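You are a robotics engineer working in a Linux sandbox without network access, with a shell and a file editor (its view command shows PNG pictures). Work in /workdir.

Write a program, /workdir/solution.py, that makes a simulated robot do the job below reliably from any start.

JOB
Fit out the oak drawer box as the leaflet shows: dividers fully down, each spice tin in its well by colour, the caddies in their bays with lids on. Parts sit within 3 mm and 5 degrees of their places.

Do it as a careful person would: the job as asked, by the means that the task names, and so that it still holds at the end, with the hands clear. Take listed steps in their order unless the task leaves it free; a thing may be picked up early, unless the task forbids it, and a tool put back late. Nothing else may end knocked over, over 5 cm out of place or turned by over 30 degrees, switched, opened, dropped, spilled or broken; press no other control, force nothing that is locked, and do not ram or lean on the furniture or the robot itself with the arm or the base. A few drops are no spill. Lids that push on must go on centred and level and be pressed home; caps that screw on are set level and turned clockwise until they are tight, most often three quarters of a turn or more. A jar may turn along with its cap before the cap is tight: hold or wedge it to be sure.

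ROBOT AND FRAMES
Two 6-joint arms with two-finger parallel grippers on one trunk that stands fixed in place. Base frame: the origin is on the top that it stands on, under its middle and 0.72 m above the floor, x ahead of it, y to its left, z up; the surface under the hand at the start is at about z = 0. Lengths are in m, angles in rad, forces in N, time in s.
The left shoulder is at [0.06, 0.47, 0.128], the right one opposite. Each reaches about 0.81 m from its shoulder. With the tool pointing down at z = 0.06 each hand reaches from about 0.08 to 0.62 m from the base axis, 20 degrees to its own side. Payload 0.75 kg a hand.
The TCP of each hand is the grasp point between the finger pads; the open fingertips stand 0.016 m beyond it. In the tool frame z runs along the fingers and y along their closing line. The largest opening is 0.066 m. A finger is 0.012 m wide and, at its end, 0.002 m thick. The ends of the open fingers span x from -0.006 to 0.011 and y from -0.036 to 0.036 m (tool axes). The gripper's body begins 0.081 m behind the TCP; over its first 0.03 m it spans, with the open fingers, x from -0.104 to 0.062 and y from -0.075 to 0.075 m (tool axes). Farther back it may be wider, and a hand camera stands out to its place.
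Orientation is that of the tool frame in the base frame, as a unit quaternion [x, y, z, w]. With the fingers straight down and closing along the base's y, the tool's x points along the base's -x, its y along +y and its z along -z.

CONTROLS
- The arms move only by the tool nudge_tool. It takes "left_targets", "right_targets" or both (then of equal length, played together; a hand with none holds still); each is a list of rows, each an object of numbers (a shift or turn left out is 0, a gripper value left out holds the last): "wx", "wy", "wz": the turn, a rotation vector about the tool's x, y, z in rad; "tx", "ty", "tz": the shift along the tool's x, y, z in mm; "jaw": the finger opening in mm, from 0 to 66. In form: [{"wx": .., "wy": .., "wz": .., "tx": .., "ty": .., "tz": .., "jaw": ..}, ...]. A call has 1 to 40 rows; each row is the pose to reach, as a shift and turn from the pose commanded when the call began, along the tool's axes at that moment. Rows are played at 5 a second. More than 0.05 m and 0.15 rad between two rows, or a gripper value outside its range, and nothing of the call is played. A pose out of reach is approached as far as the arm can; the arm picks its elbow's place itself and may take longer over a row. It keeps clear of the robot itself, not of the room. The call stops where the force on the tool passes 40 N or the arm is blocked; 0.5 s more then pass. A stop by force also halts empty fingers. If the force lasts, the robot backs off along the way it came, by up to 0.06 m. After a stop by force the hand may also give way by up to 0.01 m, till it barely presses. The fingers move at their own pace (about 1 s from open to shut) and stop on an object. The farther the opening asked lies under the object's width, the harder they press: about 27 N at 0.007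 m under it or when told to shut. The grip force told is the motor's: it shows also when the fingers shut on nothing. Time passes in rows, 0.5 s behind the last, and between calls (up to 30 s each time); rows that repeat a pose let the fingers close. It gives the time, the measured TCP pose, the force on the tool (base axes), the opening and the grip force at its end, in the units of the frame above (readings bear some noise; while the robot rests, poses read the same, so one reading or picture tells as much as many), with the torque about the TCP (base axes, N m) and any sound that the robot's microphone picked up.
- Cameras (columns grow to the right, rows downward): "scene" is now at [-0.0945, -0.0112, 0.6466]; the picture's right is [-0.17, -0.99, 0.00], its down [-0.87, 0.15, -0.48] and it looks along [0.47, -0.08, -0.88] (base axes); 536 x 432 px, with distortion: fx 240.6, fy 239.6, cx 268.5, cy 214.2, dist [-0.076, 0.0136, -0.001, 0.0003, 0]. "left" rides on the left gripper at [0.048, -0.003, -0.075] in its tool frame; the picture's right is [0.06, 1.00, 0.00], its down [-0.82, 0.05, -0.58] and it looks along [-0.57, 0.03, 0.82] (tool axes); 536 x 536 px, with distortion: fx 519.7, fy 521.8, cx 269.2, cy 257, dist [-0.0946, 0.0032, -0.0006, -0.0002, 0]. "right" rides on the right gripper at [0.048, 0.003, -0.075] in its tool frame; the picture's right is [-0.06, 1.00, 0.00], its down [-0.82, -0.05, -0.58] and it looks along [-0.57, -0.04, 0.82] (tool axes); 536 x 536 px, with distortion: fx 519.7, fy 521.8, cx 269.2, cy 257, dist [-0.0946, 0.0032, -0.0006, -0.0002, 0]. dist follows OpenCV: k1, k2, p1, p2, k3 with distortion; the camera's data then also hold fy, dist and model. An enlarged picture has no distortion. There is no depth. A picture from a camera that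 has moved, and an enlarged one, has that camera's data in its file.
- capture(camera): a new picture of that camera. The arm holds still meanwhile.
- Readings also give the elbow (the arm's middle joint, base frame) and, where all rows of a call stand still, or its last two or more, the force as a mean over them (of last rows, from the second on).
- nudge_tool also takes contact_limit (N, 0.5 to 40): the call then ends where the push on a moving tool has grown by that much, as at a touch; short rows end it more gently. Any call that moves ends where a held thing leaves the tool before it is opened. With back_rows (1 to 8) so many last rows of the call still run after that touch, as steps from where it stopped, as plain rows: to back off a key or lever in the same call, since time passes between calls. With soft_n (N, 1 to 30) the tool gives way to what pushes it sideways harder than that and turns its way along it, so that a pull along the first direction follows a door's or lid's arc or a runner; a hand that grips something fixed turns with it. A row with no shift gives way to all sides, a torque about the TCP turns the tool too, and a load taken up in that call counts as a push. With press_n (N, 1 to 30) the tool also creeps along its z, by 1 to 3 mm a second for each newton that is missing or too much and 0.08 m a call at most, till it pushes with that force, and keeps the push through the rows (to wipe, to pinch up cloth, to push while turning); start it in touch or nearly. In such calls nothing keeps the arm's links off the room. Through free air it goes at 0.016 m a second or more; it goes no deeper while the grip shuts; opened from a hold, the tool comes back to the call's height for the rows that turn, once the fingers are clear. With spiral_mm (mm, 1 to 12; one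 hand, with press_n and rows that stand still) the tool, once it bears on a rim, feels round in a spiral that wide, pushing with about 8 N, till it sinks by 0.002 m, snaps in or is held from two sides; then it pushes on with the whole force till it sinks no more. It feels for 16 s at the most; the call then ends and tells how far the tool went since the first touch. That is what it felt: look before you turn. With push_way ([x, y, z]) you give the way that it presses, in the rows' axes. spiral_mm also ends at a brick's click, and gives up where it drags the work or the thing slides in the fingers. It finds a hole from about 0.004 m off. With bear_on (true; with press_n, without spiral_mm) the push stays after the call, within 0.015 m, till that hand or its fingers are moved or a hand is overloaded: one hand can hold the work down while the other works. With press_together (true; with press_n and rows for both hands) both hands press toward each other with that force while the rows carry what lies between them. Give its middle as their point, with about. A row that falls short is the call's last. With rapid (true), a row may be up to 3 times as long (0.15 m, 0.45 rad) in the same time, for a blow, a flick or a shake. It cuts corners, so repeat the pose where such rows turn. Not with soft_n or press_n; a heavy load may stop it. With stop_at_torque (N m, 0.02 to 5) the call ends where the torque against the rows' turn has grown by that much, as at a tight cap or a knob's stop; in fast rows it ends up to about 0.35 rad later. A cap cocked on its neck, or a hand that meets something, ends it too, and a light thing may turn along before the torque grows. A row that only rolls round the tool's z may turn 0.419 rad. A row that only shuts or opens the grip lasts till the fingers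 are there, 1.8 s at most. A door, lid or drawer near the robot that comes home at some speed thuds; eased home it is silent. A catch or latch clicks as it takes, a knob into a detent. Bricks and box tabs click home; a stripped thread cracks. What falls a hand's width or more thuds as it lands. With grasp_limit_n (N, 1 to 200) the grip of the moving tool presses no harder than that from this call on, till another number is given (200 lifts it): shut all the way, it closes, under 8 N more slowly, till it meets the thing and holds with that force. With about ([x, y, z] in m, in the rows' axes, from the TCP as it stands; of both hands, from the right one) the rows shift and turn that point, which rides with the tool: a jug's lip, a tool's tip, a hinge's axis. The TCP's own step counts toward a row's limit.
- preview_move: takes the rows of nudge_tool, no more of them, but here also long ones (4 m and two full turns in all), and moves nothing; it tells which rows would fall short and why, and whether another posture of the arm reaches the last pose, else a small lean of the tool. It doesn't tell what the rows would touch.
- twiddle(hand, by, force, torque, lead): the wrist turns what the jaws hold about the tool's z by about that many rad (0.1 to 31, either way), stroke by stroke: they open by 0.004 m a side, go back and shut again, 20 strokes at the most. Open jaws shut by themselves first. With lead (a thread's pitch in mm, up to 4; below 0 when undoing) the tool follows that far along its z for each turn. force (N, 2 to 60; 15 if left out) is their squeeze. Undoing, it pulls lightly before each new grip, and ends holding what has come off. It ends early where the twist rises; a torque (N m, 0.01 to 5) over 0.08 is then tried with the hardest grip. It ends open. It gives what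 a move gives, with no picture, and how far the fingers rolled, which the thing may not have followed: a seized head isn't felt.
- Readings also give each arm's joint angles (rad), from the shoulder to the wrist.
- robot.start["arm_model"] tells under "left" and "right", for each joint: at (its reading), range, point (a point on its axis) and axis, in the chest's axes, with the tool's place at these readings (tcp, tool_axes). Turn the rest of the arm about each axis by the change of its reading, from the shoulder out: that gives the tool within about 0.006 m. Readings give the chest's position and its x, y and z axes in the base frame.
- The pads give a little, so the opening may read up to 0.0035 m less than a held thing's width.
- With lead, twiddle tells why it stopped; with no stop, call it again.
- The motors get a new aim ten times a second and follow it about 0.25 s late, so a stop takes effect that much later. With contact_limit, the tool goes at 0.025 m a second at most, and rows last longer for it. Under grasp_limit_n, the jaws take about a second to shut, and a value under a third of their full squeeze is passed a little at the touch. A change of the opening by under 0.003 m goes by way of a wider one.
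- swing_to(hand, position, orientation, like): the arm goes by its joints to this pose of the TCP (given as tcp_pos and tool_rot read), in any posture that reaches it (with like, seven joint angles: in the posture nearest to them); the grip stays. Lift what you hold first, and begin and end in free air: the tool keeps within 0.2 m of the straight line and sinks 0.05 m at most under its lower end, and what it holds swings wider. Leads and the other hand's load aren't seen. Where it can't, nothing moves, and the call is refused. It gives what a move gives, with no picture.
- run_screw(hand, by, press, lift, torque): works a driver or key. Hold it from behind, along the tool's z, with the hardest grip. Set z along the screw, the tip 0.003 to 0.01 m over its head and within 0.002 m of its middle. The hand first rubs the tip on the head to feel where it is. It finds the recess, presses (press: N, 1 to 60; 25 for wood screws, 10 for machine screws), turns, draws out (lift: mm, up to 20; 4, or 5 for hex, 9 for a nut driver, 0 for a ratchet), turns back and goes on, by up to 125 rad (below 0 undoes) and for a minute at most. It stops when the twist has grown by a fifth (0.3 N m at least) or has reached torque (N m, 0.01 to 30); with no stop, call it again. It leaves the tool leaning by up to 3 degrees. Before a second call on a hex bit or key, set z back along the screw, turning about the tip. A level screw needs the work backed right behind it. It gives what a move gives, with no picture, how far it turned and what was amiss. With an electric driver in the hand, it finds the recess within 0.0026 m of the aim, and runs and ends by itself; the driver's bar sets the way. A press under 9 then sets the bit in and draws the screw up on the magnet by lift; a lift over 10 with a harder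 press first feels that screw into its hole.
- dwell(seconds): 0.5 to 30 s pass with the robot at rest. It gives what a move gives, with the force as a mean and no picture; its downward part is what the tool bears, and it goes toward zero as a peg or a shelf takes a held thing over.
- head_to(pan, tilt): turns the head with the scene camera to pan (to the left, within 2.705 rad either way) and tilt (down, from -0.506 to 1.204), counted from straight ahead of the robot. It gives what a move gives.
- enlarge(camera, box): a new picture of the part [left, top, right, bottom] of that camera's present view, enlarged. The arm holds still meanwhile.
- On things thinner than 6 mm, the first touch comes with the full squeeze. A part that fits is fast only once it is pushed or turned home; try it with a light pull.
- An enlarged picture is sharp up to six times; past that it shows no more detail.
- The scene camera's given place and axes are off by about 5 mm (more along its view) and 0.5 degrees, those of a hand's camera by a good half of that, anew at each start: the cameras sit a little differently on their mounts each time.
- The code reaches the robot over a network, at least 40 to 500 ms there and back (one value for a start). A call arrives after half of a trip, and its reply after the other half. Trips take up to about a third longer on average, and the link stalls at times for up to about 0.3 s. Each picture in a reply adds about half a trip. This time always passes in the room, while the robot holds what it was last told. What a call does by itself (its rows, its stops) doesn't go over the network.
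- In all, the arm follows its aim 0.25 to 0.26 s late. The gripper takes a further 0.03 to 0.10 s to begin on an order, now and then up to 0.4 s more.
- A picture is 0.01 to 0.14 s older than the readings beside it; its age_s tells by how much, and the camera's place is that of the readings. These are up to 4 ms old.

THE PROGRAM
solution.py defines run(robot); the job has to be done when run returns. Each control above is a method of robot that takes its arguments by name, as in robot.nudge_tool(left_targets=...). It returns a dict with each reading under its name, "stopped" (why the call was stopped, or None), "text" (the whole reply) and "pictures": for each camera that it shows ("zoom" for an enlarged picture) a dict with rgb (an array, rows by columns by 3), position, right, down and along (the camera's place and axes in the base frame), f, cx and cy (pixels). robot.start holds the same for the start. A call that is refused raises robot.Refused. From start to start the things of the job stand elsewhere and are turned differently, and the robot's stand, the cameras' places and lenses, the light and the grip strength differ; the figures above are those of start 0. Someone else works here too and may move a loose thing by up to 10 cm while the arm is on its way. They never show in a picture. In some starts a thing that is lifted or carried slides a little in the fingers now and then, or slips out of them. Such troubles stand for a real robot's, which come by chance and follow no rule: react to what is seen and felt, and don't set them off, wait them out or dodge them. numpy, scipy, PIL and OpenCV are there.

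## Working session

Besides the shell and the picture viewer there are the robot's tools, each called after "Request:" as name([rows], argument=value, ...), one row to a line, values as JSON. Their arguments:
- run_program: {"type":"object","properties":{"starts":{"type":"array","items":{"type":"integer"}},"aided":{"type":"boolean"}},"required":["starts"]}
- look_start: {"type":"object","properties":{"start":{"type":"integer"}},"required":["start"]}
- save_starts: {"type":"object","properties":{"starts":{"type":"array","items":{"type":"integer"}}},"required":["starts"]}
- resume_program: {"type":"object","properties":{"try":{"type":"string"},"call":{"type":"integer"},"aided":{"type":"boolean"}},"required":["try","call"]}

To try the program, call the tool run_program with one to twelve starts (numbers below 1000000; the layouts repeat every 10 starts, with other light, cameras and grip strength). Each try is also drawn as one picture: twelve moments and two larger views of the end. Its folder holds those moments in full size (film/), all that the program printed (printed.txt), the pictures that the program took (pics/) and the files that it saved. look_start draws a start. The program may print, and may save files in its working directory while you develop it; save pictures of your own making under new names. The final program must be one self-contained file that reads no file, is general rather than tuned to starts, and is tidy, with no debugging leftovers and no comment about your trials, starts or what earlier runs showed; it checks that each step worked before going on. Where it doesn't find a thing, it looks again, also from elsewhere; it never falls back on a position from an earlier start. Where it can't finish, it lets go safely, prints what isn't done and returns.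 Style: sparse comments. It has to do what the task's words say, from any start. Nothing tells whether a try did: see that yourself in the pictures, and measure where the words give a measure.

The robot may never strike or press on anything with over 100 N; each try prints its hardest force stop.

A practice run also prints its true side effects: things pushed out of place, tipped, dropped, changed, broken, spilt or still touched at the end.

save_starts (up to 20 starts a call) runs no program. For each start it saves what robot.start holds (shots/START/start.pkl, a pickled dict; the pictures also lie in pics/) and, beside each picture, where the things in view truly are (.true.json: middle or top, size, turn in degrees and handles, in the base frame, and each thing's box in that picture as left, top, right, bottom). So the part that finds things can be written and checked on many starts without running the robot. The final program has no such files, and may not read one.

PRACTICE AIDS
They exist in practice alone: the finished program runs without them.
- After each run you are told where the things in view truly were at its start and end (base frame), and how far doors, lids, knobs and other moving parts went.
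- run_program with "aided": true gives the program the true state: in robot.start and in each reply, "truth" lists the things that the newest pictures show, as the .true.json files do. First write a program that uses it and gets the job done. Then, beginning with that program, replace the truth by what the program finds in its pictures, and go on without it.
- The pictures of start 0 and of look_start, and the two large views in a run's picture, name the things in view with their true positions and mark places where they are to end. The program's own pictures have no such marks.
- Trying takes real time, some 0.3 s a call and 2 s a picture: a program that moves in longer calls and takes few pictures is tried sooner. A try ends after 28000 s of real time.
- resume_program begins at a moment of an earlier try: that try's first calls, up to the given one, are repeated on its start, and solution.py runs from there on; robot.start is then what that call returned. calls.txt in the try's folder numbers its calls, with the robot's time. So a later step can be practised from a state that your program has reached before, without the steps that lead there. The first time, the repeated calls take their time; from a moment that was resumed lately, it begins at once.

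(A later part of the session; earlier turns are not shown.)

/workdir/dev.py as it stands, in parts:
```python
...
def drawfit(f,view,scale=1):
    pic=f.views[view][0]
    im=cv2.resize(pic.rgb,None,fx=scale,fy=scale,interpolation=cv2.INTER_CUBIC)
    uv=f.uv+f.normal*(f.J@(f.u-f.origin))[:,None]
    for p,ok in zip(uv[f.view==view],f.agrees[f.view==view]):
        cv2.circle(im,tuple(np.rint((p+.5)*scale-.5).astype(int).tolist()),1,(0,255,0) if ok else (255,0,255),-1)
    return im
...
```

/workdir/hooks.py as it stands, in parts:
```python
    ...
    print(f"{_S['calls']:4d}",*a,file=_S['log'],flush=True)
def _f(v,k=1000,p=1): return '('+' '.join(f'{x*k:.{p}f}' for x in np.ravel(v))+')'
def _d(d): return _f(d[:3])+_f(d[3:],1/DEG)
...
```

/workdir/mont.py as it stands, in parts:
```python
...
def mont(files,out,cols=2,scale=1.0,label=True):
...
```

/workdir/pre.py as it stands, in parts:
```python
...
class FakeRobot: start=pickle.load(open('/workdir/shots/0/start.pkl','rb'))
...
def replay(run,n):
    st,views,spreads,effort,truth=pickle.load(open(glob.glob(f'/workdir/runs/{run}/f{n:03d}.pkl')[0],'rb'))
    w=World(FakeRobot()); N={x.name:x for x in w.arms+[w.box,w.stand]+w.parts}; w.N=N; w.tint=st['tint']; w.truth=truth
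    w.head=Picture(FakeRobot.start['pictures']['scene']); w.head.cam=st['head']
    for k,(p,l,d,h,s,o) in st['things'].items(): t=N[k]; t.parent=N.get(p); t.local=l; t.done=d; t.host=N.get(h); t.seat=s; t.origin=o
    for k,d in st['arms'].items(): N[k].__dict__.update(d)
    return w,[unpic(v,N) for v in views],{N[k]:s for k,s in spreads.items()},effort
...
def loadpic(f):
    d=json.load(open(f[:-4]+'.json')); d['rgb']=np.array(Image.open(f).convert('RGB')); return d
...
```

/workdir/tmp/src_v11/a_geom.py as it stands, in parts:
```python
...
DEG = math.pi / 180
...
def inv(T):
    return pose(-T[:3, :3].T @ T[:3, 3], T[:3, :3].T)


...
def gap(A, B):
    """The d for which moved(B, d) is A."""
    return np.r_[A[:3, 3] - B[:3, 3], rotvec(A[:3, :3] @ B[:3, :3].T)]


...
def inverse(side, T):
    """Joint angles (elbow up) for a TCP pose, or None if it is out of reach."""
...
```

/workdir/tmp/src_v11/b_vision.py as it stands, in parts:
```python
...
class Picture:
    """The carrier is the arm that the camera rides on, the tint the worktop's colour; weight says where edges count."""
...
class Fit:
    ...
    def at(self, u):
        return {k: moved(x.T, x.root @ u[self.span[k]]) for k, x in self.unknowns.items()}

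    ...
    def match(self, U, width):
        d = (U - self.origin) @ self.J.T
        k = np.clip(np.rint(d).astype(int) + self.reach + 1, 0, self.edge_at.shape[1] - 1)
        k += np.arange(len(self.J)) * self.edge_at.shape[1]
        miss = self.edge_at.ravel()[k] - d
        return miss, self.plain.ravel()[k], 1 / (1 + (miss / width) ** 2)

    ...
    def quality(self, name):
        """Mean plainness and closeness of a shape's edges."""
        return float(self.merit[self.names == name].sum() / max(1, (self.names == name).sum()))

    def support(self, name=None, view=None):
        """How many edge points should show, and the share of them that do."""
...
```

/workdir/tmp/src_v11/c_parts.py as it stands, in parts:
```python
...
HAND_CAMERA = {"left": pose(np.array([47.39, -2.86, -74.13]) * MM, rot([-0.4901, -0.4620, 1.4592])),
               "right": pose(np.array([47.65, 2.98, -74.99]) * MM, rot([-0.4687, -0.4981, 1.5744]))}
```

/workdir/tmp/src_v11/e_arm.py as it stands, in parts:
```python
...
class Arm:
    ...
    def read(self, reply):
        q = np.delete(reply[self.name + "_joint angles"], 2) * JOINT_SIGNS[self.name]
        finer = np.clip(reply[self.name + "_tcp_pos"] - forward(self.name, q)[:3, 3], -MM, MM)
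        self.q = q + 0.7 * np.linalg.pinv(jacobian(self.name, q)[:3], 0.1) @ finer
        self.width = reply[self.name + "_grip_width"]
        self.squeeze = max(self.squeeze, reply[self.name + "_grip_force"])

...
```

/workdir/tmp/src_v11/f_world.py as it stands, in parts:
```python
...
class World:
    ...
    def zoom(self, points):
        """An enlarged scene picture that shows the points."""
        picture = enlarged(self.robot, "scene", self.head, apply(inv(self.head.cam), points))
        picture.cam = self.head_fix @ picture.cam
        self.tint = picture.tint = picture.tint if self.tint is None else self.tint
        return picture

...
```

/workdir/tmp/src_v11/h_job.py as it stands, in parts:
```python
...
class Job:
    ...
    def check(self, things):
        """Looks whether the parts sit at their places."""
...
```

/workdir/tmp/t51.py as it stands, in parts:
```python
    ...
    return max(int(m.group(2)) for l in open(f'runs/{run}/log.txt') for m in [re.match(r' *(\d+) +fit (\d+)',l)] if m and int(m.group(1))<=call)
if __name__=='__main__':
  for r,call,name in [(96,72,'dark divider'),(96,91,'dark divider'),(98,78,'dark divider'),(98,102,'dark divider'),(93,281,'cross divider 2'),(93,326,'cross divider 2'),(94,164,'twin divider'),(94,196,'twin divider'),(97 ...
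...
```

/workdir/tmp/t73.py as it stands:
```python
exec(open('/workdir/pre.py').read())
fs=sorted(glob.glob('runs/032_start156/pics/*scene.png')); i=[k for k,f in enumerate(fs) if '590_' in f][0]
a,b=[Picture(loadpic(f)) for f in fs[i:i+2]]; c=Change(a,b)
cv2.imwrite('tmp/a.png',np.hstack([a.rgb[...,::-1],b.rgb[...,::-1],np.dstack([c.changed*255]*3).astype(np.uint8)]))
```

```bash
cd /workdir && cat src/b_vision.py | sed -n '1,367p'
```

```text
# ---------------------------------------------------------------- pictures and shapes

class Picture:
    """The carrier is the arm that the camera rides on, the tint the worktop's colour; weight says where edges count."""

    def __init__(self, data, carrier=None):
        self.rgb = np.ascontiguousarray(data["rgb"], np.uint8)
        self.height, self.width = self.rgb.shape[:2]
        u, _, v = np.linalg.svd(np.c_[data["right"], data["down"], data["along"]])
        self.cam = pose(data["position"], u @ v)
        self.focal = np.array([data["f"], data.get("fy", data["f"])], float)
        self.centre = np.array([data["cx"], data["cy"]], float) - 0.5
        self.dist = np.asarray(data.get("dist", np.zeros(5)), float)
        self.log = np.log(cv2.GaussianBlur(self.rgb.astype(np.float32), (0, 0), 0.7) + 14)
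        self.carrier, self.tint = carrier, np.median(self.log[::3, ::3].reshape(-1, 3), 0)
        self.weight = np.ones(self.rgb.shape[:2], np.float32)

    def project(self, P):
        """Pixels of points in the camera's frame; points it cannot see land far outside."""
        z = np.maximum(P[..., 2], 1e-3)
        x, y = P[..., 0] / z, P[..., 1] / z
        if self.dist.any():
            k1, k2, p1, p2, _ = self.dist
            x, y = np.clip(x, -9, 9), np.clip(y, -9, 9)
            r = np.minimum(x * x + y * y, 3.0)
            k = 1 + r * (k1 + k2 * r)
            x, y = x * k + 2 * p1 * x * y + p2 * (r + 2 * x * x), y * k + p1 * (r + 2 * y * y) + 2 * p2 * x * y
        return np.stack([x, y], -1) * self.focal + self.centre

    def rays(self, uv):
        K = np.array([[self.focal[0], 0, self.centre[0]], [0, self.focal[1], self.centre[1]], [0, 0, 1]])
        xy = cv2.undistortPoints(np.asarray(uv, float).reshape(-1, 1, 2), K, self.dist)[:, 0]
        return np.c_[xy, np.ones(len(xy))]

    def inside(self, uv, margin=4):
        return ((uv[..., 0] > margin) & (uv[..., 0] < self.width - 1 - margin)
                & (uv[..., 1] > margin) & (uv[..., 1] < self.height - 1 - margin))


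def enlarged(robot, camera, wide, points):
    """A new picture of the part of a camera's wide view that holds the points (camera's frame)."""
    uv = wide.project(points)
    frame = np.array([wide.width, wide.height], float)
    size = frame * np.clip((np.ptp(uv, axis=0) / frame).max(), 1 / 6, 0.98)
    low = np.clip((uv.min(0) + uv.max(0) - size) / 2, 0, frame - size - 1e-3)
    return Picture(robot.enlarge(camera=camera, box=np.r_[low, low + size].tolist())["pictures"]["zoom"], wide.carrier)


def sample(image, uv):
    uv = np.asarray(uv, np.float32)
    flat = uv.reshape(-1, 2)
    grid = np.zeros((-(-len(flat) // 1000) * 1000 or 1000, 2), np.float32)
    grid[:len(flat)] = np.clip(flat, -1e4, 1e4)
    out = cv2.remap(image, grid.reshape(-1, 1000, 2), None, cv2.INTER_LINEAR, borderMode=cv2.BORDER_REPLICATE)
    return out.reshape((-1,) + image.shape[2:])[:len(flat)].reshape(uv.shape[:-1] + image.shape[2:])


class Shape:
    """Solid blocks, wedges and upright rods, and the edges that a camera sees on them. Built in mm."""

    def __init__(self):
        self.blocks, self.wedges, self.rods, self.holes = [], [], [], []
        self.lines, self.rings = [], []
        self._dense = None

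    def block(self, x, y, z, edges=False):
        self.blocks.append(np.array([sorted(x), sorted(y), sorted(z)], float).T * MM)
        if edges:
            self.frame(x, y, z[0]).frame(x, y, z[1]).posts(x, y, z)
        return self

    def wedge(self, corners):
        self.wedges.append(np.unique(ConvexHull(np.array(corners, float) * MM).equations.round(6), axis=0))
        return self

    def rod(self, r, z):
        self.rods.append(np.array([r, z[0], z[1]]) * MM)
        return self

    def hole(self, y, r):
        self.holes.append(np.array([y, r]) * MM)
        return self

    def path(self, *points):
        P = np.array(points, float) * MM
        self.lines += list(zip(P, P[1:]))
        return self

    def frame(self, x, y, z):
        return self.path(*[(x[i], y[j], z) for i, j in ((0, 0), (1, 0), (1, 1), (0, 1), (0, 0))])

    def posts(self, xs, ys, z):
        for x in xs:
            for y in ys:
                self.path((x, y, z[0]), (x, y, z[1]))
        return self

    def ring(self, r, z, y=0.0):
        self.rings.append(np.array([r, y, z]) * MM)
        return self

    def edges(self, eye):
        """Points about 1 mm apart on all edges, their directions, and their edge number plus fraction."""
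        if self._dense is None:
            parts = [self._line(a, b) for a, b in self.lines]
            for r, y, z in self.rings:
                t = np.arange(0.5, round(2 * math.pi * r / MM)) / round(2 * math.pi * r / MM)
                c, s = np.cos(2 * math.pi * t), np.sin(2 * math.pi * t)
                parts.append(np.c_[r * c, y + r * s, z + 0 * t, -s, c, 0 * t, t])
            self._dense = parts
        parts = list(self._dense)
        for r, z0, z1 in self.rods:
            spread = math.acos(min(1.0, r / max(math.hypot(eye[0], eye[1]), 1e-9)))
            for a in math.atan2(eye[1], eye[0]) + np.array([-spread, spread]):
                x, y = r * math.cos(a), r * math.sin(a)
                parts.append(self._line(np.array([x, y, z0]), np.array([x, y, z1])))
        E = np.concatenate(parts)
        return E[:, :3], E[:, 3:6], E[:, 6] + np.repeat(np.arange(len(parts)), [len(p) for p in parts])

    @staticmethod
    def _line(a, b):
        length = np.linalg.norm(b - a)
        n = max(1, round(length / MM))
        t = np.arange(0.5, n) / n
        return np.c_[a + t[:, None] * (b - a), np.tile((b - a) / length, (n, 1)), t]

    def hides(self, eye, P, grow=-0.15 * MM):
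        """Which of the sight lines from eye to the points pass through the solid."""
        d = P - eye
        d = np.where(np.abs(d) < 1e-9, 1e-9, d)
        hidden = np.zeros(len(P), bool)
        for lo, hi in self.blocks:
            a, b = (lo - grow - eye) / d, (hi + grow - eye) / d
            t0, t1 = np.maximum(np.minimum(a, b).max(1), 0), np.minimum(np.maximum(a, b).min(1), 1)
            hit = t0 < t1
            for y, r in self.holes:
                ends = [np.hypot(eye[0] + t * d[:, 0], eye[1] + t * d[:, 1] - y) for t in (t0, t1)]
                hit &= np.maximum(*ends) > r - grow
            hidden |= hit
        for planes in self.wedges:
            rate = d @ planes[:, :3].T + 1e-12
            t = (grow - planes[:, 3] - planes[:, :3] @ eye) / rate
            hidden |= np.where(rate < 0, t, 0).max(1, initial=0) < np.where(rate > 0, t, 1).min(1, initial=1)
        for r, z0, z1 in self.rods:
            a, b = (z0 - grow - eye[2]) / d[:, 2], (z1 + grow - eye[2]) / d[:, 2]
            t0, t1 = np.maximum(np.minimum(a, b), 0), np.minimum(np.maximum(a, b), 1)
            t = np.clip(-(d[:, :2] @ eye[:2]) / (d[:, :2] ** 2).sum(1), t0, t1)
            hidden |= (t0 < t1) & (np.hypot(eye[0] + t * d[:, 0], eye[1] + t * d[:, 1]) < r + grow)
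        return hidden

    def distance(self, P):
        """Distance of points from the solid, below zero inside it."""
        out = np.full(len(P), 9.0)
        for lo, hi in self.blocks:
            e = np.maximum(lo - P, P - hi)
            d = np.linalg.norm(np.maximum(e, 0), axis=1) + np.minimum(e.max(1), 0)
            for y, r in self.holes:
                d = np.maximum(d, r - np.hypot(P[:, 0], P[:, 1] - y))
            out = np.minimum(out, d)
        for planes in self.wedges:
            out = np.minimum(out, (P @ planes[:, :3].T + planes[:, 3]).max(1))
        for r, z0, z1 in self.rods:
            e = np.c_[np.hypot(P[:, 0], P[:, 1]) - r, np.maximum(z0 - P[:, 2], P[:, 2] - z1)]
            out = np.minimum(out, np.linalg.norm(np.maximum(e, 0), axis=1) + np.minimum(e.max(1), 0))
        return out


def edge_points(shape, T):
    return apply(T, shape.edges(np.ones(3))[0])


def corners(shape, T, margin=0.0):
    P = edge_points(shape, np.eye(4))
    lo, hi = np.minimum(P.min(0), 0) - margin, P.max(0) + margin
    return apply(T, [(x, y, z) for z in (lo[2], hi[2]) for x in (lo[0], hi[0]) for y in (lo[1], hi[1])])


def unhidden(P, solids):
    """Which points of the camera's frame lie behind none of the (shape, pose, growth) solids."""
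    free = np.ones(len(P), bool)
    for shape, T, grow in solids:
        back = inv(T)
        free[free] = ~shape.hides(back[:3, 3], apply(back, P[free]), grow)
    return free


def visible_edges(picture, shape, T, solids, spacing):
    """Edge points of a shape at pose T in the camera's frame, about `spacing` pixels apart."""
    P, along, tag = shape.edges(inv(T)[:3, 3])
    C = apply(T, P)
    uv = picture.project(C)
    keep = np.flatnonzero(picture.inside(uv) & (C[:, 2] > 0.02))
    step = picture.project(apply(T, P[keep] + along[keep] * MM)) - uv[keep]
    length = np.maximum(np.linalg.norm(step, axis=1), 1e-9)
    pick = np.flatnonzero(np.diff(np.floor(np.cumsum(length) / spacing + 0.5), prepend=0) > 0)
    pick = pick[unhidden(C[keep[pick]], solids)]
    return P[keep[pick]], uv[keep[pick]], step[pick] / length[pick, None], tag[keep[pick]]


def edge_table(picture, uv, tangent, reach):
    """For each point and each pixel across its edge: where the nearest picture edge is, and how plain."""
    normal = np.c_[-tangent[:, 1], tangent[:, 0]]
    s = np.arange(-reach - 3, reach + 4)
    line = uv[:, None] + normal[:, None] * s[None, :, None]
    strips = [sample(picture.log, line + tangent[:, None] * k) for k in (-4.5, -2.7, -0.9, 0.9, 2.7, 4.5)]
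    a, b = [(p[:, 2:] - p[:, :-2]) / 3 for p in (sum(strips[:3]), sum(strips[3:]))]
    a, b = [g + 1.5 * (g - g.mean(-1, keepdims=True)) for g in (a, b)]
    g = np.sqrt(np.maximum((a * b).mean(-1), 0)) * picture.inside(line[:, 1:-1], 2)
    left, mid, right = g[:, :-2], g[:, 1:-1], g[:, 2:]
    floor = max(0.012, 2.0 * float(np.median(np.sqrt(((a - b) ** 2).mean(-1)))) / 2)
    nearby = cv2.dilate(mid, np.ones((1, 7), np.uint8))
    peak = (mid > left) & (mid >= right) & (mid > floor) & (mid > 0.35 * nearby)
    at = s[2:-2] + 0.5 * (left - right) / np.minimum(left - 2 * mid + right, -1e-9)
    plain = peak * (mid - floor) / (np.abs(mid - floor) + 0.05) * sample(picture.weight, line[:, 2:-2])
    n = peak.shape[1]
    index = np.arange(n)
    before = np.maximum.accumulate(np.where(peak, index, -9 * n), 1)
    after = np.minimum.accumulate(np.where(peak, index, 9 * n)[:, ::-1], 1)[:, ::-1]
    rows = np.arange(len(uv))[:, None]
    pull = [plain[rows, np.clip(k, 0, n - 1)] * (np.abs(k) < n) / (1.0 + (index - k) ** 2) for k in (before, after)]
    near = np.clip(np.where(pull[0] >= pull[1], before, after), 0, n - 1)
    return normal, np.where(peak, at, 0)[rows, near], plain[rows, near]


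class Unknown:
    """A pose with a Gaussian prior on the d of moved(): six deviations or a covariance."""

    def __init__(self, T, spread):
        self.T = T
        spread = np.asarray(spread, float)
        w, V = np.linalg.eigh(spread if spread.ndim == 2 else np.diag(spread ** 2))
        self.root = V[:, w > 1e-13] * np.sqrt(w[w > 1e-13])


class Fit:
    """Finds the unknown poses that lay the shapes' edges on the pictures' edges.

    views holds (picture, layout); layout(poses) gives for every solid in the picture
    (name, shape, pose in the camera's frame, growth). Solids without a name only hide others.
    """

    POINT_WEIGHT = 0.5

    def __init__(self, unknowns, views):
        self.unknowns, self.views = unknowns, views
        ends = np.cumsum([0] + [x.root.shape[1] for x in unknowns.values()])
        self.span = {k: slice(a, b) for k, a, b in zip(unknowns, ends, ends[1:])}
        self.size = ends[-1]
        self.rng = np.random.default_rng(0)

    def at(self, u):
        return {k: moved(x.T, x.root @ u[self.span[k]]) for k, x in self.unknowns.items()}

    def linearise(self, u, spacing, reach=None):
        """Edge points at u, how they move across their edges with u, and the picture edges near them."""
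        step = 1e-3
        states = [self.at(u)] + [self.at(u + step * e) for e in np.eye(self.size)]
        groups = []
        for number, (picture, layout) in enumerate(self.views):
            layouts = [layout(s) for s in states]
            solids = [item[1:] for item in layouts[0]]
            found = []
            for i, (name, shape, T, _) in enumerate(layouts[0]):
                if name is None or all(np.array_equal(other[i][2], T) for other in layouts[1:]):
                    continue
                P, uv, tangent, tag = visible_edges(picture, shape, T, solids, spacing)
                if len(P):
                    flow = np.stack([picture.project(apply(other[i][2], P)) - uv for other in layouts[1:]], 1)
                    J = (flow[..., 1] * tangent[:, :1] - flow[..., 0] * tangent[:, 1:]) / step
                    found.append((uv, tangent, J, np.full(len(P), name, object), tag, np.full(len(P), number)))
            if found:
                groups.append((picture, [np.concatenate(x) for x in zip(*found)]))
        if not groups:
            return False
        self.uv, _, self.J, self.names, self.tags, self.view = [
            np.concatenate(x) for x in zip(*[g[1] for g in groups])]
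        self.reach = reach or int(np.clip(3 * np.percentile(np.linalg.norm(self.J, axis=1), 90), 8, 110))
        self.normal, self.edge_at, self.plain = [
            np.concatenate(x) for x in zip(*[edge_table(p, g[0], g[1], self.reach) for p, g in groups])]
        self.origin = u
        return True

    def match(self, U, width):
        d = (U - self.origin) @ self.J.T
        k = np.clip(np.rint(d).astype(int) + self.reach + 1, 0, self.edge_at.shape[1] - 1)
        k += np.arange(len(self.J)) * self.edge_at.shape[1]
        miss = self.edge_at.ravel()[k] - d
        return miss, self.plain.ravel()[k], 1 / (1 + (miss / width) ** 2)

    def descend(self, U, widths):
        pairs = (self.J[:, :, None] * self.J[:, None, :]).reshape(len(self.J), -1)
        for width in widths:
            miss, plain, close = self.match(U, width)
            w = 2 * self.POINT_WEIGHT * plain * close ** 2 / width ** 2
            self.curvature = (w @ pairs).reshape(-1, self.size, self.size) + np.eye(self.size)
            U = U + np.linalg.solve(self.curvature, ((w * miss) @ self.J - U)[..., None])[..., 0]
        _, plain, close = self.match(U, widths[-1])
        return U, self.POINT_WEIGHT * (plain * close).sum(1) - 0.5 * (U ** 2).sum(1)

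    def search(self, around, scatter, count, keep):
        """The best distinct minima that are found from many random beginnings."""
        if not self.linearise(around, 12):
            return []
        U = around + self.rng.normal(size=(count * 8, self.size)) * scatter * self.rng.uniform(0.3, 1.3, (count * 8, 1))
        wide = max(2.5, self.reach / 12)
        _, plain, close = self.match(U, wide)
        U = np.r_[around[None], U[np.argsort(-(plain * close).sum(1))[:count]]]
        U, score = self.descend(U, np.geomspace(1.5 * wide, 1.5, 8))
        best = []
        for u in U[np.argsort(-score)]:
            if all(np.percentile(np.abs(self.J @ (u - b)), 95) > 3 for b in best):
                best.append(u)
                if len(best) == keep:
                    break
        return best

    def polish(self, u, widths):
        if not self.linearise(u, 8, 8):
            return u, -np.inf
        U, score = self.descend(u[None], widths)
        return U[0], score[0]

    def shake(self, u):
        """Looks for a better minimum along the directions that few edges pin down."""
        if not self.linearise(u, 8, 16):
            return u
        self.descend(u[None], (1.2,))
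        w, V = np.linalg.eigh(self.curvature[0])
        steps = [k * V[:, i] / math.sqrt(w[i]) for i in range(self.size) for k in (-2.5, -1.2, 1.2, 2.5) if w[i] < 6]
        steps += list(2 * (self.rng.normal(size=(40, self.size)) / np.sqrt(w)) @ V.T)
        U, score = self.descend(u + np.array([0 * u] + steps), (2.5, 2, 1.5, 1.2, 1.2))
        return U[score.argmax()]

    def solve(self, effort=1):
        """Sets poses, covariance and per-point agreement; False if nothing is in view."""
        seeds = [np.zeros(self.size)]
        if effort:
            seeds = self.search(seeds[0], 1.0, 60 * effort, 3)
        if effort > 1:
            seeds = [v for u in seeds for v in self.search(u, 0.5, 60, 2)]
        if not seeds:
            return False
        u = max((self.polish(u, (3, 2, 1.5, 1.2)) for u in seeds), key=lambda x: x[1])[0]
        self.u, self.score = self.polish(self.shake(u) if effort > 1 else u, (1.5, 1.2, 1.0, 1.0))
        if not np.isfinite(self.score):
            return False
        self.poses = self.at(self.u)
        cov = np.linalg.inv(self.curvature[0])
        self.cov = {k: x.root @ cov[self.span[k], self.span[k]] @ x.root.T for k, x in self.unknowns.items()}
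        miss, plain, close = [x[0] for x in self.match(self.u[None], 1.0)]
        self.agrees, self.merit = (np.abs(miss) < 1.6) & (plain > 0.1), plain * close
        return True

    def quality(self, name):
        """Mean plainness and closeness of a shape's edges."""
        return float(self.merit[self.names == name].sum() / max(1, (self.names == name).sum()))

    def support(self, name=None, view=None):
        """How many edge points should show, and the share of them that do."""
        pick = np.ones(len(self.J), bool)
        if name is not None:
            pick &= self.names == name
        if view is not None:
            pick &= self.view == view
        return int(pick.sum()), float(self.agrees[pick].mean()) if pick.any() else 0.0
```

```bash
cd /workdir && sed -n 20,60p pre.py; cat dev.py | head -30; ls runs/040_start539/pics | grep png | awk -F_ '$1>=230 && $1<=360' | sed 's/.png//' | tr '\n' ' '
```

```text
class SceneRobot(FakeRobot):
    """serves scene zooms by re-projecting the first pictures of a run"""
    def __init__(s,run,upto=12):
        fs=sorted(glob.glob(f'/workdir/runs/{run}/pics/0[0-3]*.png')); s.scene=loadpic([f for f in fs if 'scene' in f][1])
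        stop=min([i for i,f in enumerate(fs) if i>2 and ('left' in f or 'right' in f)]+[99])
        s.z=[d for d in map(loadpic,[f for f in fs[:stop] if 'zoom' in f]) if np.allclose(d['position'],s.scene['position'],atol=.002)]
    def head_to(s,**k): pass
    def capture(s,camera): return dict(pictures=dict(scene=s.scene))
    def enlarge(s,camera,box):
        W=Picture(s.scene); k=536/(box[2]-box[0]); c=W.rays([((box[0]+box[2])/2,(box[1]+box[3])/2)])[0]
        d=dict(s.scene); d.pop('dist',0); d.pop('fy',0); d['f']=f=W.focal[0]*k; d['cx']=268-c[0]*f; d['cy']=216-c[1]*f
        u,v=np.meshgrid(np.arange(536)+.5,np.arange(432)+.5); R=np.dstack([(u-d['cx'])/f,(v-d['cy'])/f,1+0*u]); im=np.zeros((432,536,3),np.uint8)
        for z in [s.scene]+sorted(s.z,key=lambda z:-abs(math.log(z['f']/f))):
            P=Picture(z); uv=P.project(R@(P.cam[:3,:3].T@W.cam[:3,:3]).T); m=P.inside(uv,0)
            if z is s.scene or m.mean()>.6: im[m]=sample(P.rgb,uv)[m]
        d['rgb']=im; return dict(pictures=dict(zoom=d))
def layout_truth(s):
    out=[]
    for f in glob.glob(f'/workdir/shots/{s%10}/pics/*true.json')+glob.glob(f'/workdir/shots/{s%10+10}/pics/*true.json'):
        for t in json.load(open(f))['things']:
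            if all(np.linalg.norm(np.subtract(t['centre'],o['centre']))>.005 for o in out): out.append(t)
    return out
def survey_runs():
    d={}
    for r in sorted(glob.glob('/workdir/runs/*')):
        r=r.split('/')[-1]
        if int(r[:3])>=7 and not 10<=int(r[:3])<=15: d[int(r.split('start')[1])]=r
    return d
def load_drop(run,k):
    d=pickle.load(open(f'/workdir/runs/{run}/d{k}.pkl','rb')); st=d['state']
    w=World(FakeRobot()); N={x.name:x for x in w.arms+[w.box,w.stand]+w.parts}; w.N=N; w.tint=st['tint']
    w.head=Picture(FakeRobot.start['pictures']['scene']); w.head.cam=st['head']; w.head_fix=d['fix']
    for k,(p,l,dn,h,s,o) in st['things'].items(): t=N[k]; t.parent=N.get(p); t.local=l; t.done=dn; t.host=N.get(h); t.seat=s; t.origin=o
    for k,x in st['arms'].items(): N[k].__dict__.update(x)
    for k in('maps','views','close'): d[k]=[unpic(v,N) for v in d[k]]
    return w,N[d['name']],d
class DropRobot(FakeRobot):
    """serves zooms by re-projecting the stored pictures of a drop"""
    def __init__(s,w,d): s.w=w; s.d=d
    def wide(s,maps):
        w=s.w; o=dict(FakeRobot.start['pictures']['scene']); cam=inv(w.head_fix)@w.head.cam
import pickle, json, time, sys, glob
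import numpy as np, cv2
sys.path.insert(0,"/workdir"); from mont import mont
np.set_printoptions(precision=2,suppress=True,linewidth=200)
def draw(pic,items,scale=1,spacing=3):
    im=cv2.resize(pic.rgb,None,fx=scale,fy=scale,interpolation=cv2.INTER_CUBIC)
    solids=[i[1:] for i in items]
    for name,shape,T,g in items:
        if name is None: continue
        P,uv,t,tag=visible_edges(pic,shape,T,solids,spacing)
        for p in np.rint((uv+.5)*scale-.5).astype(int): im[p[1],p[0]]=(0,255,255)
    return im
def drawfit(f,view,scale=1):
    pic=f.views[view][0]
    im=cv2.resize(pic.rgb,None,fx=scale,fy=scale,interpolation=cv2.INTER_CUBIC)
    uv=f.uv+f.normal*(f.J@(f.u-f.origin))[:,None]
    for p,ok in zip(uv[f.view==view],f.agrees[f.view==view]):
        cv2.circle(im,tuple(np.rint((p+.5)*scale-.5).astype(int).tolist()),1,(0,255,0) if ok else (255,0,255),-1)
    return im
def text(im,s,y=14):
    cv2.putText(im,s,(3,y),0,.5,(0,0,0),3); cv2.putText(im,s,(3,y),0,.5,(255,255,0),1); return im
def point_at(shape,tags,eye):
    k=np.floor(tags).astype(int); t=tags-k; out=np.zeros((len(k),3)); nl=len(shape.lines); nr=len(shape.rings)
    if nl:
        L=np.array(shape.lines); m=k<nl; out[m]=L[k[m],0]+t[m,None]*(L[k[m],1]-L[k[m],0])
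    for i,(r,y,z) in enumerate(shape.rings):
        m=k==nl+i; out[m]=np.c_[r*np.cos(2*np.pi*t[m]),y+r*np.sin(2*np.pi*t[m]),z+0*t[m]]
    for i,(r,z0,z1) in enumerate(shape.rods):
        sp=math.acos(min(1,r/math.hypot(*eye[:2])))
        for j,a in enumerate(math.atan2(eye[1],eye[0])+np.array([-sp,sp])):
230_zoom 231_scene 234_right 240_right 241_zoom 243_zoom 250_right 251_zoom 252_zoom 254_right 255_zoom 256_zoom 259_right 260_zoom 261_zoom 266_zoom 268_zoom 269_zoom 270_zoom 271_zoom 272_zoom 273_zoom 274_zoom 275_zoom 276_zoom 277_zoom 278_zoom 279_zoom 280_zoom 281_zoom 282_zoom 283_zoom 284_scene 285_zoom 286_zoom 287_zoom 288_zoom 289_zoom 290_zoom 291_zoom 292_zoom 293_zoom 294_zoom 296_zoom 297_zoom 298_zoom 299_zoom 300_zoom 301_scene 304_right 305_zoom 311_right 312_zoom 313_zoom 321_right 322_zoom 323_zoom 325_right 326_zoom 327_zoom 329_right 330_zoom 331_zoom 334_right 335_zoom 336_zoom 341_zoom 342_zoom 343_zoom 344_scene 347_right 355_right 356_zoom 357_zoom 
```

```bash
cd /workdir && cat > tmp/t82.py <<'EOF'
exec(open('/workdir/pre.py').read())
def _f(v,k=1000,p=1): return '('+' '.join(f'{x*k:.{p}f}' for x in np.ravel(v))+')'
def _d(d): return _f(d[:3])+_f(d[3:],1/DEG)
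def case(s,n,pics):
    w,views,spreads,effort=replay(f'041_start{s}',n)
    last=sorted(glob.glob(f'runs/041_start{s}/pics/*zoom.png'))[-3]
    fix=views[0].cam@inv(Picture(loadpic(last)).cam)
    V=[]
    for k,v in zip(pics,views):
        p=Picture(loadpic(f'runs/040_start{s}/pics/{k}_zoom.png'),v.carrier); a=v.carrier
        if a: a.q=inverse(a.name,p.cam@inv(HAND_CAMERA[a.name])); p.cam=a.at()@a.camera
        else: p.cam=fix@p.cam; p.tint=v.tint
        V.append(p)
    j=Job(FakeRobot()); j.world=w; j.box=w.box; w.views=lambda a:V
    return j,w,V
CASES=[(533,92,(284,285,286)),(533,92,(361,362,363)),(539,58,(266,268,269)),(539,58,(341,342,343))]
if __name__=='__main__':
  ims=[]
  for c in CASES:
    j,w,V=case(*c); old=w.fit; print(c)
    def fit(views,spreads,effort=1):
        f=old(views,spreads,effort)
        if w.rack in spreads:
            B=inv(f.poses['box']); print('  ',_d(gap(f.poses['rack'],w.rack.seat)),[f'{f.support("rack",v)[0]}:{f.support("rack",v)[1]:.2f}' for v in range(3)],'q%.2f'%f.quality('rack'),'box %.2f'%f.quality('box'))
            if len(ims)%3==0 and len(ims)<3*(CASES.index(c)+1): ims.extend(drawfit(f,v) for v in range(3))
        return f
    w.fit=fit; j.check([w.rack]); print('  ',w.rack.done)
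  mont(ims[:3]+ims[6:9],'tmp/a.png',3)
EOF
export OMP_NUM_THREADS=1; python tmp/t82.py
```

```text
(533, 92, (284, 285, 286))
   (-1.3 1.0 0.0)(0.0 0.0 -0.0) ['158:0.84', '69:0.52', '61:0.67'] q0.46 box 0.67
   (-1.5 1.6 -1.0)(0.1 0.1 0.2) ['113:0.87', '64:0.81', '52:0.75'] q0.48 box 0.67
   (-0.0 5.2 -6.5)(0.0 -1.3 0.1) ['113:0.85', '38:1.00', '36:1.00'] q0.68 box 0.67
   False
(533, 92, (361, 362, 363))
   (-0.0 0.4 0.0)(0.0 0.0 0.3) ['157:0.78', '71:0.42', '59:0.83'] q0.48 box 0.67
   (-0.5 1.1 -1.2)(0.2 1.1 0.5) ['121:0.78', '68:0.68', '54:0.93'] q0.48 box 0.67
   (-0.4 1.0 -1.2)(0.1 2.6 0.3) ['123:0.78', '64:0.64', '53:0.98'] q0.50 box 0.67
   True
(539, 58, (266, 268, 269))
   (-1.4 0.4 0.0)(0.0 0.0 0.1) ['152:0.71', '73:0.79', '64:0.64'] q0.50 box 0.63
   (-1.2 0.6 -0.4)(0.1 -0.3 0.3) ['119:0.70', '72:0.78', '60:0.75'] q0.50 box 0.62
   (-2.7 -2.0 4.1)(-0.1 -0.2 0.1) ['152:0.68', '80:0.81', '34:0.50'] q0.45 box 0.63
   True
(539, 58, (341, 342, 343))
   (-0.5 0.0 0.0)(0.0 0.0 0.3) ['152:0.78', '77:0.83', '62:0.79'] q0.54 box 0.63
   (-0.5 0.1 -0.2)(0.0 -0.1 0.3) ['120:0.79', '75:0.81', '60:0.83'] q0.54 box 0.63
   True
```

View /workdir/tmp/a.png

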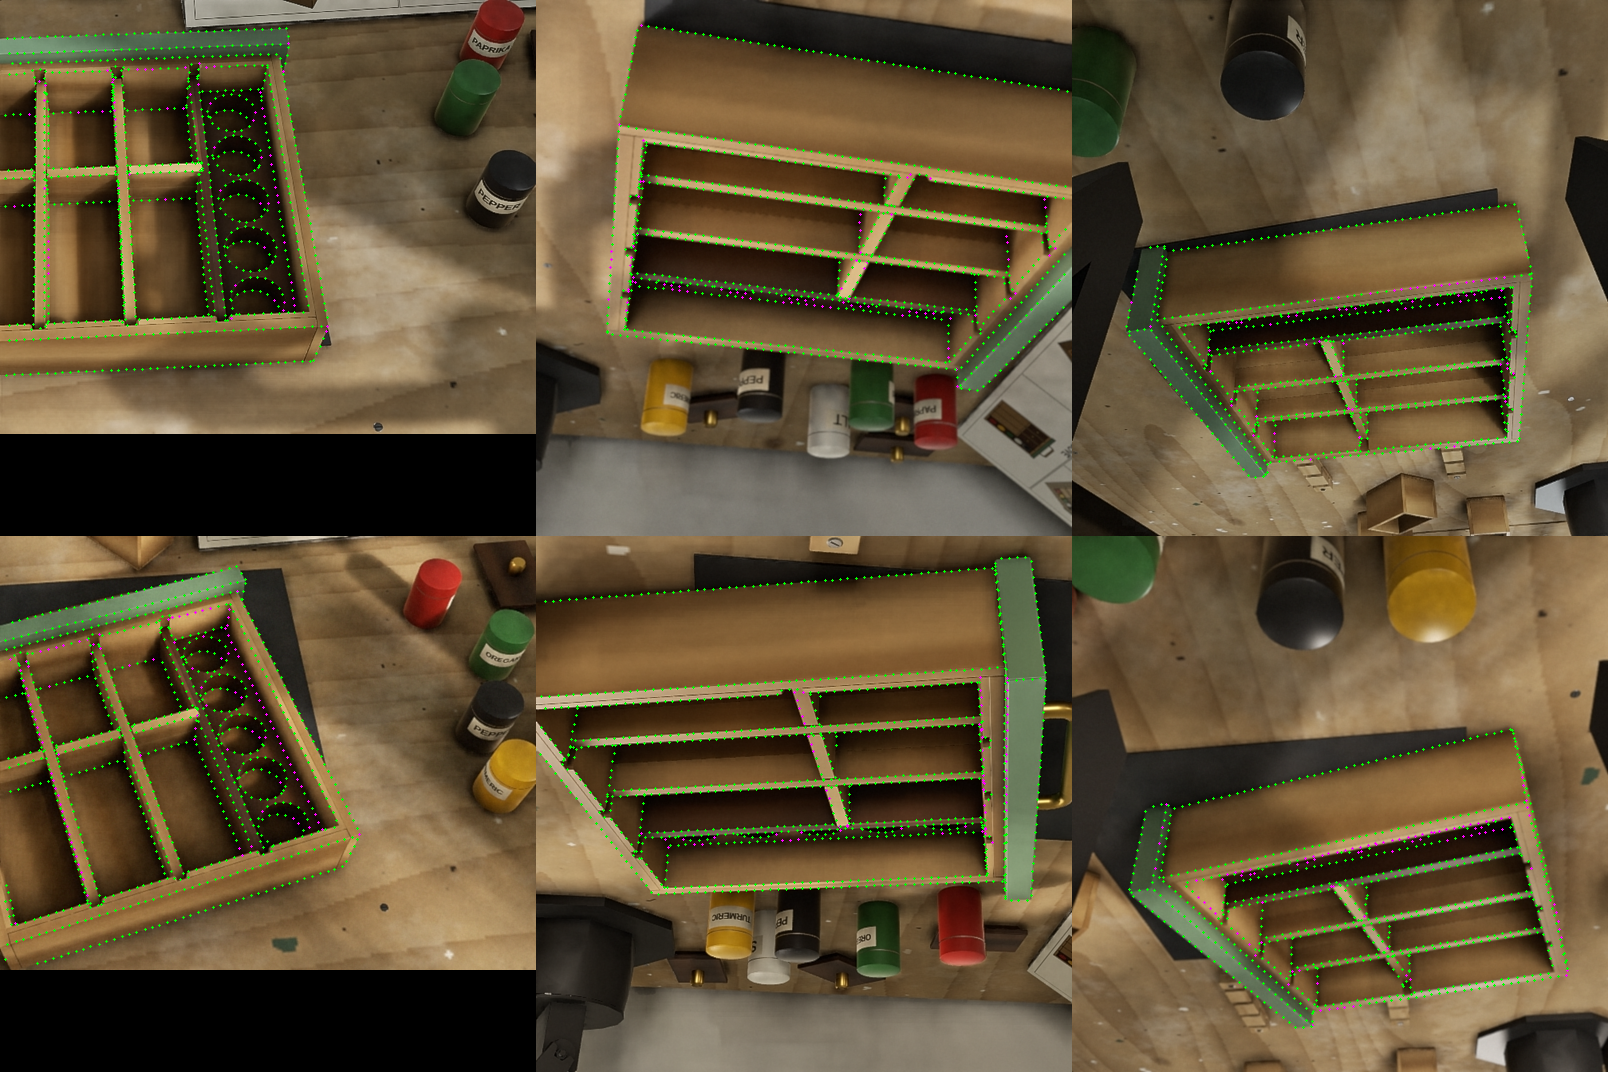

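```bash
cd /workdir && cat > tmp/t83.py <<'EOF'
import re,glob,collections
Q=collections.defaultdict(list)
for f in sorted(glob.glob('runs/0[234]*/log.txt')):
    if int(f[5:8])<26: continue
    L=open(f).read().split('\n'); fits=[]
    for l in L:
        m=re.match(r' *(\d+) +fit (\d+) ([a-z ]{3,5}\d?)\((.*?)\)\((.*?)\)\[(.*?) q(\d+)\] box',l)
        if m: fits.append(m); continue
        c=re.match(r' *(\d+) +CHECK (.*?) (True|False) (.*)',l)
        if c:
            F=[m for m in fits if m[1]==c[1] and c[2].startswith(m[3])]
            if not F: continue
            kind=c[2].split()[-1] if 'tin' in c[2] else c[2].split()[0]
            if c[3]=='True': Q[kind].append(int(F[0][7]))
            if c[3]=='False' or len(F)==3 and int(F[2][7])>int(F[0][7])+1: print(f[5:17],F[0][2],c[2],c[3],[m[7] for m in F],c[4][:75])
import numpy as np
for k,v in Q.items(): print(k,len(v),np.percentile(v,[0,5,25,50]))
EOF
python tmp/t83.py
```

```text
028_start97/ 105 cross divider 1 False ['34', '74'] off(-0.3 1.3 20.1)(2.2 -0.4 -0.0) est-true(-0.7 0.3 0.1)
029_start90/ 260 rack False ['47', '46', '65'] off(-1.9 1.5 -1.6)(0.0 2.3 -0.1) est-true(-0.2 1.7 -1.6)
029_start93/ 114 rack True ['50', '46', '54'] off(-0.8 0.9 0.0)(0.0 0.0 0.1) est-true(-0.9 0.9 0.0)
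031_start137 60 rack False ['51', '52', '64'] off(-2.0 2.0 -1.6)(0.1 4.3 0.2) est-true(-0.4 1.6 -1.7)
032_start138 39 cross divider 1 False ['23', '63'] off(-0.7 1.4 19.7)(2.3 1.7 0.2) est-true(-0.7 0.7 0.7)
032_start138 81 cross divider 2 False ['28', '69'] off(-0.7 1.5 7.9)(3.1 1.8 -0.1) est-true(0.1 0.6 0.9)
032_start138 83 cross divider 2 False ['56', '62'] off(-0.8 1.5 1.3)(1.2 2.0 -0.9) est-true(0.1 1.2 1.3)
032_start138 85 cross divider 2 False ['57', '64'] off(-1.4 1.8 0.7)(1.0 2.0 -0.8) est-true(-0.4 1.5 0.7)
032_start138 87 cross divider 2 False ['58', '64'] off(-1.8 1.8 0.4)(0.9 2.3 -0.7) est-true(-0.8 2.6 0.3)
032_start156 54 rack True ['45', '51', '51'] off(-0.3 0.4 0.0)(0.0 0.0 0.2) est-true(0.4 0.4 0.0)
033_start141 75 rack True ['50', '54', '54'] off(0.0 -0.3 0.0)(0.0 0.0 0.2) est-true(1.5 0.6 0.0)
dark 54 [56.   57.65 64.25 71.  ]
twin 52 [55. 57. 60. 62.]
cross 103 [56. 58. 67. 73.]
rack 47 [45.  47.9 54.  57. ]
tin 225 [45. 50. 54. 58.]
caddy 63 [63.  64.1 73.  78. ]
lid 118 [51. 55. 59. 62.]
```

```bash
cd /workdir && sed -i 's/\[m\[7\] for m in F\],c\[4\]\[:75\]/[(int(m[7]),int(m[7])*sum(int(x.split(":")[0]) for x in m[6].split())\/\/100) for m in F],c[4][:75]/' tmp/t83.py && sed -i 's/if int(f\[5:8\])<26: continue/pass/' tmp/t83.py && python tmp/t83.py; sed -n '/fit 81 /,$p' runs/032_start138/log.txt | grep -v -i " move " | head -30 | cut -c1-300
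```

```text
024_start84/ 44 cross divider 2 False [(73, 187)] off(0.6 -1.2 5.6)(-2.6 -0.5 -0.0) est-true(-0.0 0.2 -0.4)
024_start84/ 45 cross divider 2 False [(71, 156)] off(0.7 -1.2 0.4)(-1.0 -1.3 -0.4) est-true(-0.2 -0.3 0.4)
025_start91/ 85 twin divider False [(57, 205)] off(5.8 0.2 20.6)(0.4 -12.2 -0.3) est-true(0.8 0.5 0.0)
025_start91/ 114 twin divider False [(27, 71), (29, 107)] off(-6.9 0.6 5.6)(0.5 1.8 0.3)
025_start91/ 116 twin divider False [(28, 88), (29, 101)] off(-6.9 0.6 5.6)(0.5 1.8 0.3) est-true(-10.0 0.6 -14.4)
025_start91/ 118 twin divider False [(28, 86), (31, 97)] off(-5.3 1.7 5.8)(0.5 -2.2 0.1) est-true(-9.8 1.7 -14.3)
025_start91/ 178 twin divider False [(59, 210)] off(6.2 0.3 20.6)(0.5 -12.0 -0.2) est-true(0.3 0.4 0.1)
028_start97/ 105 cross divider 1 False [(34, 96), (74, 233)] off(-0.3 1.3 20.1)(2.2 -0.4 -0.0) est-true(-0.7 0.3 0.1)
029_start90/ 260 rack False [(47, 134), (46, 143), (65, 146)] off(-1.9 1.5 -1.6)(0.0 2.3 -0.1) est-true(-0.2 1.7 -1.6)
029_start93/ 114 rack True [(50, 143), (46, 138), (54, 132)] off(-0.8 0.9 0.0)(0.0 0.0 0.1) est-true(-0.9 0.9 0.0)
031_start137 60 rack False [(51, 151), (52, 141), (64, 142)] off(-2.0 2.0 -1.6)(0.1 4.3 0.2) est-true(-0.4 1.6 -1.7)
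032_start138 39 cross divider 1 False [(23, 57), (63, 189)] off(-0.7 1.4 19.7)(2.3 1.7 0.2) est-true(-0.7 0.7 0.7)
032_start138 81 cross divider 2 False [(28, 74), (69, 184)] off(-0.7 1.5 7.9)(3.1 1.8 -0.1) est-true(0.1 0.6 0.9)
032_start138 83 cross divider 2 False [(56, 144), (62, 145)] off(-0.8 1.5 1.3)(1.2 2.0 -0.9) est-true(0.1 1.2 1.3)
032_start138 85 cross divider 2 False [(57, 147), (64, 147)] off(-1.4 1.8 0.7)(1.0 2.0 -0.8) est-true(-0.4 1.5 0.7)
032_start138 87 cross divider 2 False [(58, 149), (64, 145)] off(-1.8 1.8 0.4)(0.9 2.3 -0.7) est-true(-0.8 2.6 0.3)
032_start156 54 rack True [(45, 130), (51, 124), (51, 123)] off(-0.3 0.4 0.0)(0.0 0.0 0.2) est-true(0.4 0.4 0.0)
033_start141 75 rack True [(50, 147), (54, 133), (54, 137)] off(0.0 -0.3 0.0)(0.0 0.0 0.2) est-true(1.5 0.6 0.0)
dark 81 [56. 59. 66. 72.]
twin 77 [46. 57. 61. 63.]
cross 150 [56.  58.9 68.  73. ]
rack 69 [45.  48.8 53.  59. ]
tin 389 [40. 50. 56. 63.]
caddy 109 [56.  63.4 72.  76. ]
lid 212 [45. 54. 60. 64.]
 235    fit 81 cross(-1.9 0.3 0.0)(0.0 0.0 -0.3)[124:45 67:39 75:44 q28] box(0.1 -0.0)(0.0)[456:92 442:90 369:94 q62] left(0.0 -0.0 0.5)(-0.1 0.0 0.1) right(-0.1 0.0 -0.0)(0.0 -0.0 -0.0) 0.7s
 235    fit 82 cross(-0.1 0.1 0.8)(-0.3 1.2 0.1)[123:98 66:94 78:94 q69] box(0.1 -0.0)(0.0)[453:92 440:92 368:94 q62] left(0.1 -0.0 0.5)(-0.1 0.0 0.1) right(-0.1 0.1 -0.1)(0.0 -0.0 -0.0) 0.6s
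 235   CHECK cross divider 2 False off(-0.7 1.5 7.9)(3.1 1.8 -0.1) est-true(0.1 0.6 0.9)
 235 PRESS cross divider 2
 235 PLAN STROKE right (408 -182 62) (0 0 0) 0.016399999999999998
 240     r grip 66.0 -> 65.5  0N
 243    fit 83 cross(-0.5 0.3 0.0)(0.0 0.0 -0.0)[124:81 58:93 76:92 q56] box(-0.0 -0.1)(-0.0)[457:94 447:92 368:95 q63] left(-0.1 0.0 0.2)(0.0 0.0 -0.0) right(0.0 0.1 -0.1)(-0.0 0.0 0.0) 0.8s
 243    fit 84 cross(-0.1 0.0 -6.6)(-1.9 0.3 -0.8)[111:95 55:91 69:83 q62] box(-0.0 -0.0)(-0.0)[453:94 440:93 371:95 q63] left(-0.1 0.0 0.2)(0.0 -0.0 0.0) right(-0.2 0.2 -0.2)(-0.0 0.0 0.0) 0.9s
 243   CHECK cross divider 2 False off(-0.8 1.5 1.3)(1.2 2.0 -0.9) est-true(0.1 1.2 1.3)
 243 PRESS cross divider 2
 243 PLAN STROKE right (407 -183 53) (0 0 0) 0.01074997321563257
 248     r grip 66.0 -> 65.5  0N
 251    fit 85 cross(-0.6 0.1 0.0)(0.0 0.0 0.0)[123:88 60:98 75:91 q57] box(0.1 0.1)(0.0)[461:93 454:92 369:93 q62] left(-0.0 0.1 0.1)(0.0 0.0 0.0) right(0.2 -0.1 -0.0)(0.0 -0.0 -0.0) 0.6s
 251    fit 86 cross(-0.6 0.2 -0.7)(-0.2 0.0 0.1)[109:94 58:93 64:95 q64] box(0.1 0.1)(0.0)[460:94 447:91 369:93 q62] left(-0.0 0.1 0.1)(0.0 0.0 0.0) right(0.1 -0.1 -0.1)(0.0 -0.0 -0.0) 0.7s
 251   CHECK cross divider 2 False off(-1.4 1.8 0.7)(1.0 2.0 -0.8) est-true(-0.4 1.5 0.7)
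 251 PRESS cross divider 2
 251 PLAN STROKE right (408 -183 52) (0 0 0) 0.009968595806473324
 256     r grip 66.0 -> 65.9  0N
 259    fit 87 cross(-0.5 0.0 0.0)(0.0 0.0 0.0)[123:87 61:93 74:97 q58] box(-0.1 -0.0)(0.0)[470:93 451:94 366:94 q63] left(-0.1 0.1 0.1)(0.0 -0.0 0.0) right(0.0 0.0 0.2)(-0.0 0.0 0.0) 0.7s
 259    fit 88 cross(-0.4 0.1 -0.3)(-0.1 0.2 0.1)[106:92 58:93 64:91 q64] box(-0.0 -0.0)(0.0)[466:93 449:93 366:93 q63] left(-0.0 0.0 0.1)(0.0 -0.0 0.0) right(-0.0 0.1 0.1)(0.0 0.0 0.0) 0.7s
 259   CHECK cross divider 2 False off(-1.8 1.8 0.4)(0.9 2.3 -0.7) est-true(-0.8 2.6 0.3)
 259 PLAN cross divider 2 R(0,-12,15|-0)   cost 0.3 2.8s real 576 robot 501
 264    fit 89 cross(-0.7 0.4 -0.3)(-0.7 0.5 0.6)[107:56 130:94 q66] right(0.0 -0.3 -0.2)(-0.2 0.1 -0.1) rack(0.0 0.0 0.0)(0.0 0.0 0.0)[0:0 0:0 q0] red t(0.0 0.0 0.0)(0.0 0.0 0.0)[0:0 0:0 q0] green(0.0 0.0 0.0)(0.0 0.0 0.0)[0:0 0:0 q0] 0.3s
 264    fit 90 cross(-0.4 0.8 -0.3)(-0.7 0.5 0.6)[111:50 134:90 q62] right(0.0 -0.3 -0.2)(-0.2 0.1 -0.1) rack(0.0 0.0 0.0)(0.0 0.0 0.0)[0:0 0:0 q0] red t(0.0 0.0 0.0)(0.0 0.0 0.0)[0:0 0:0 q0] green(0.0 0.0 0.0)(0.0 0.0 0.0)[0:0 0:0 q0] 0.4s
 264    fit 91 cross(-0.3 0.9 -0.3)(-0.7 0.9 0.6)[116:53 141:89 q61] right(0.0 -0.3 -0.2)(-0.2 0.1 -0.1) rack(0.0 0.0 0.0)(0.0 0.0 0.0)[0:0 0:0 q0] red t(0.0 0.0 0.0)(0.0 0.0 0.0)[0:0 0:0 q0] green(0.0 0.0 0.0)(0.0 0.0 0.0)[0:0 0:0 q0] 0.5s
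 264    fit 92 cross(-0.7 0.3 -0.3)(-0.7 0.5 0.6)[106:56 140:91 q64] right(0.0 -0.3 -0.2)(-0.2 0.1 -0.1) rack(0.0 0.0 0.0)(0.0 0.0 0.0)[0:0 0:0 q0] red t(0.0 0.0 0.0)(0.0 0.0 0.0)[0:0 0:0 q0] green(0.0 0.0 0.0)(0.0 0.0 0.0)[0:0 0:0 q0] 0.4s
 264   WAYS cross divider 2 [1142, 1048, 1041, 1087] turned 1
 264    fit 93 cross(-0.0 0.2 -0.0)(0.0 0.0 0.0)[107:56 131:96 q66] right(0.0 -0.3 -0.2)(-0.2 0.1 -0.1) rack(0.0 0.0 0.0)(0.0 0.0 0.0)[0:0 0:0 q0] red t(0.0 0.0 0.0)(0.0 0.0 0.0)[0:0 0:0 q0] green(0.0 0.0 0.0)(0.0 0.0 0.0)[0:0 0:0 q0] 0.3s
 267     r grip 0.0 -> 7.4  29N
 272    fit 94 right(0.1 0.2 -0.1)(-0.0 0.1 -0.0) left(0.2 0.1 0.3)(0.0 0.0 -0.0) cross(-2.2 -0.8 -0.1)(0.6 -0.1 0.0)[132:89 137:90 102:92 q58] box(-0.0 0.1)(0.0)[57:96 342:89 353:96 q63] 0.8s
```

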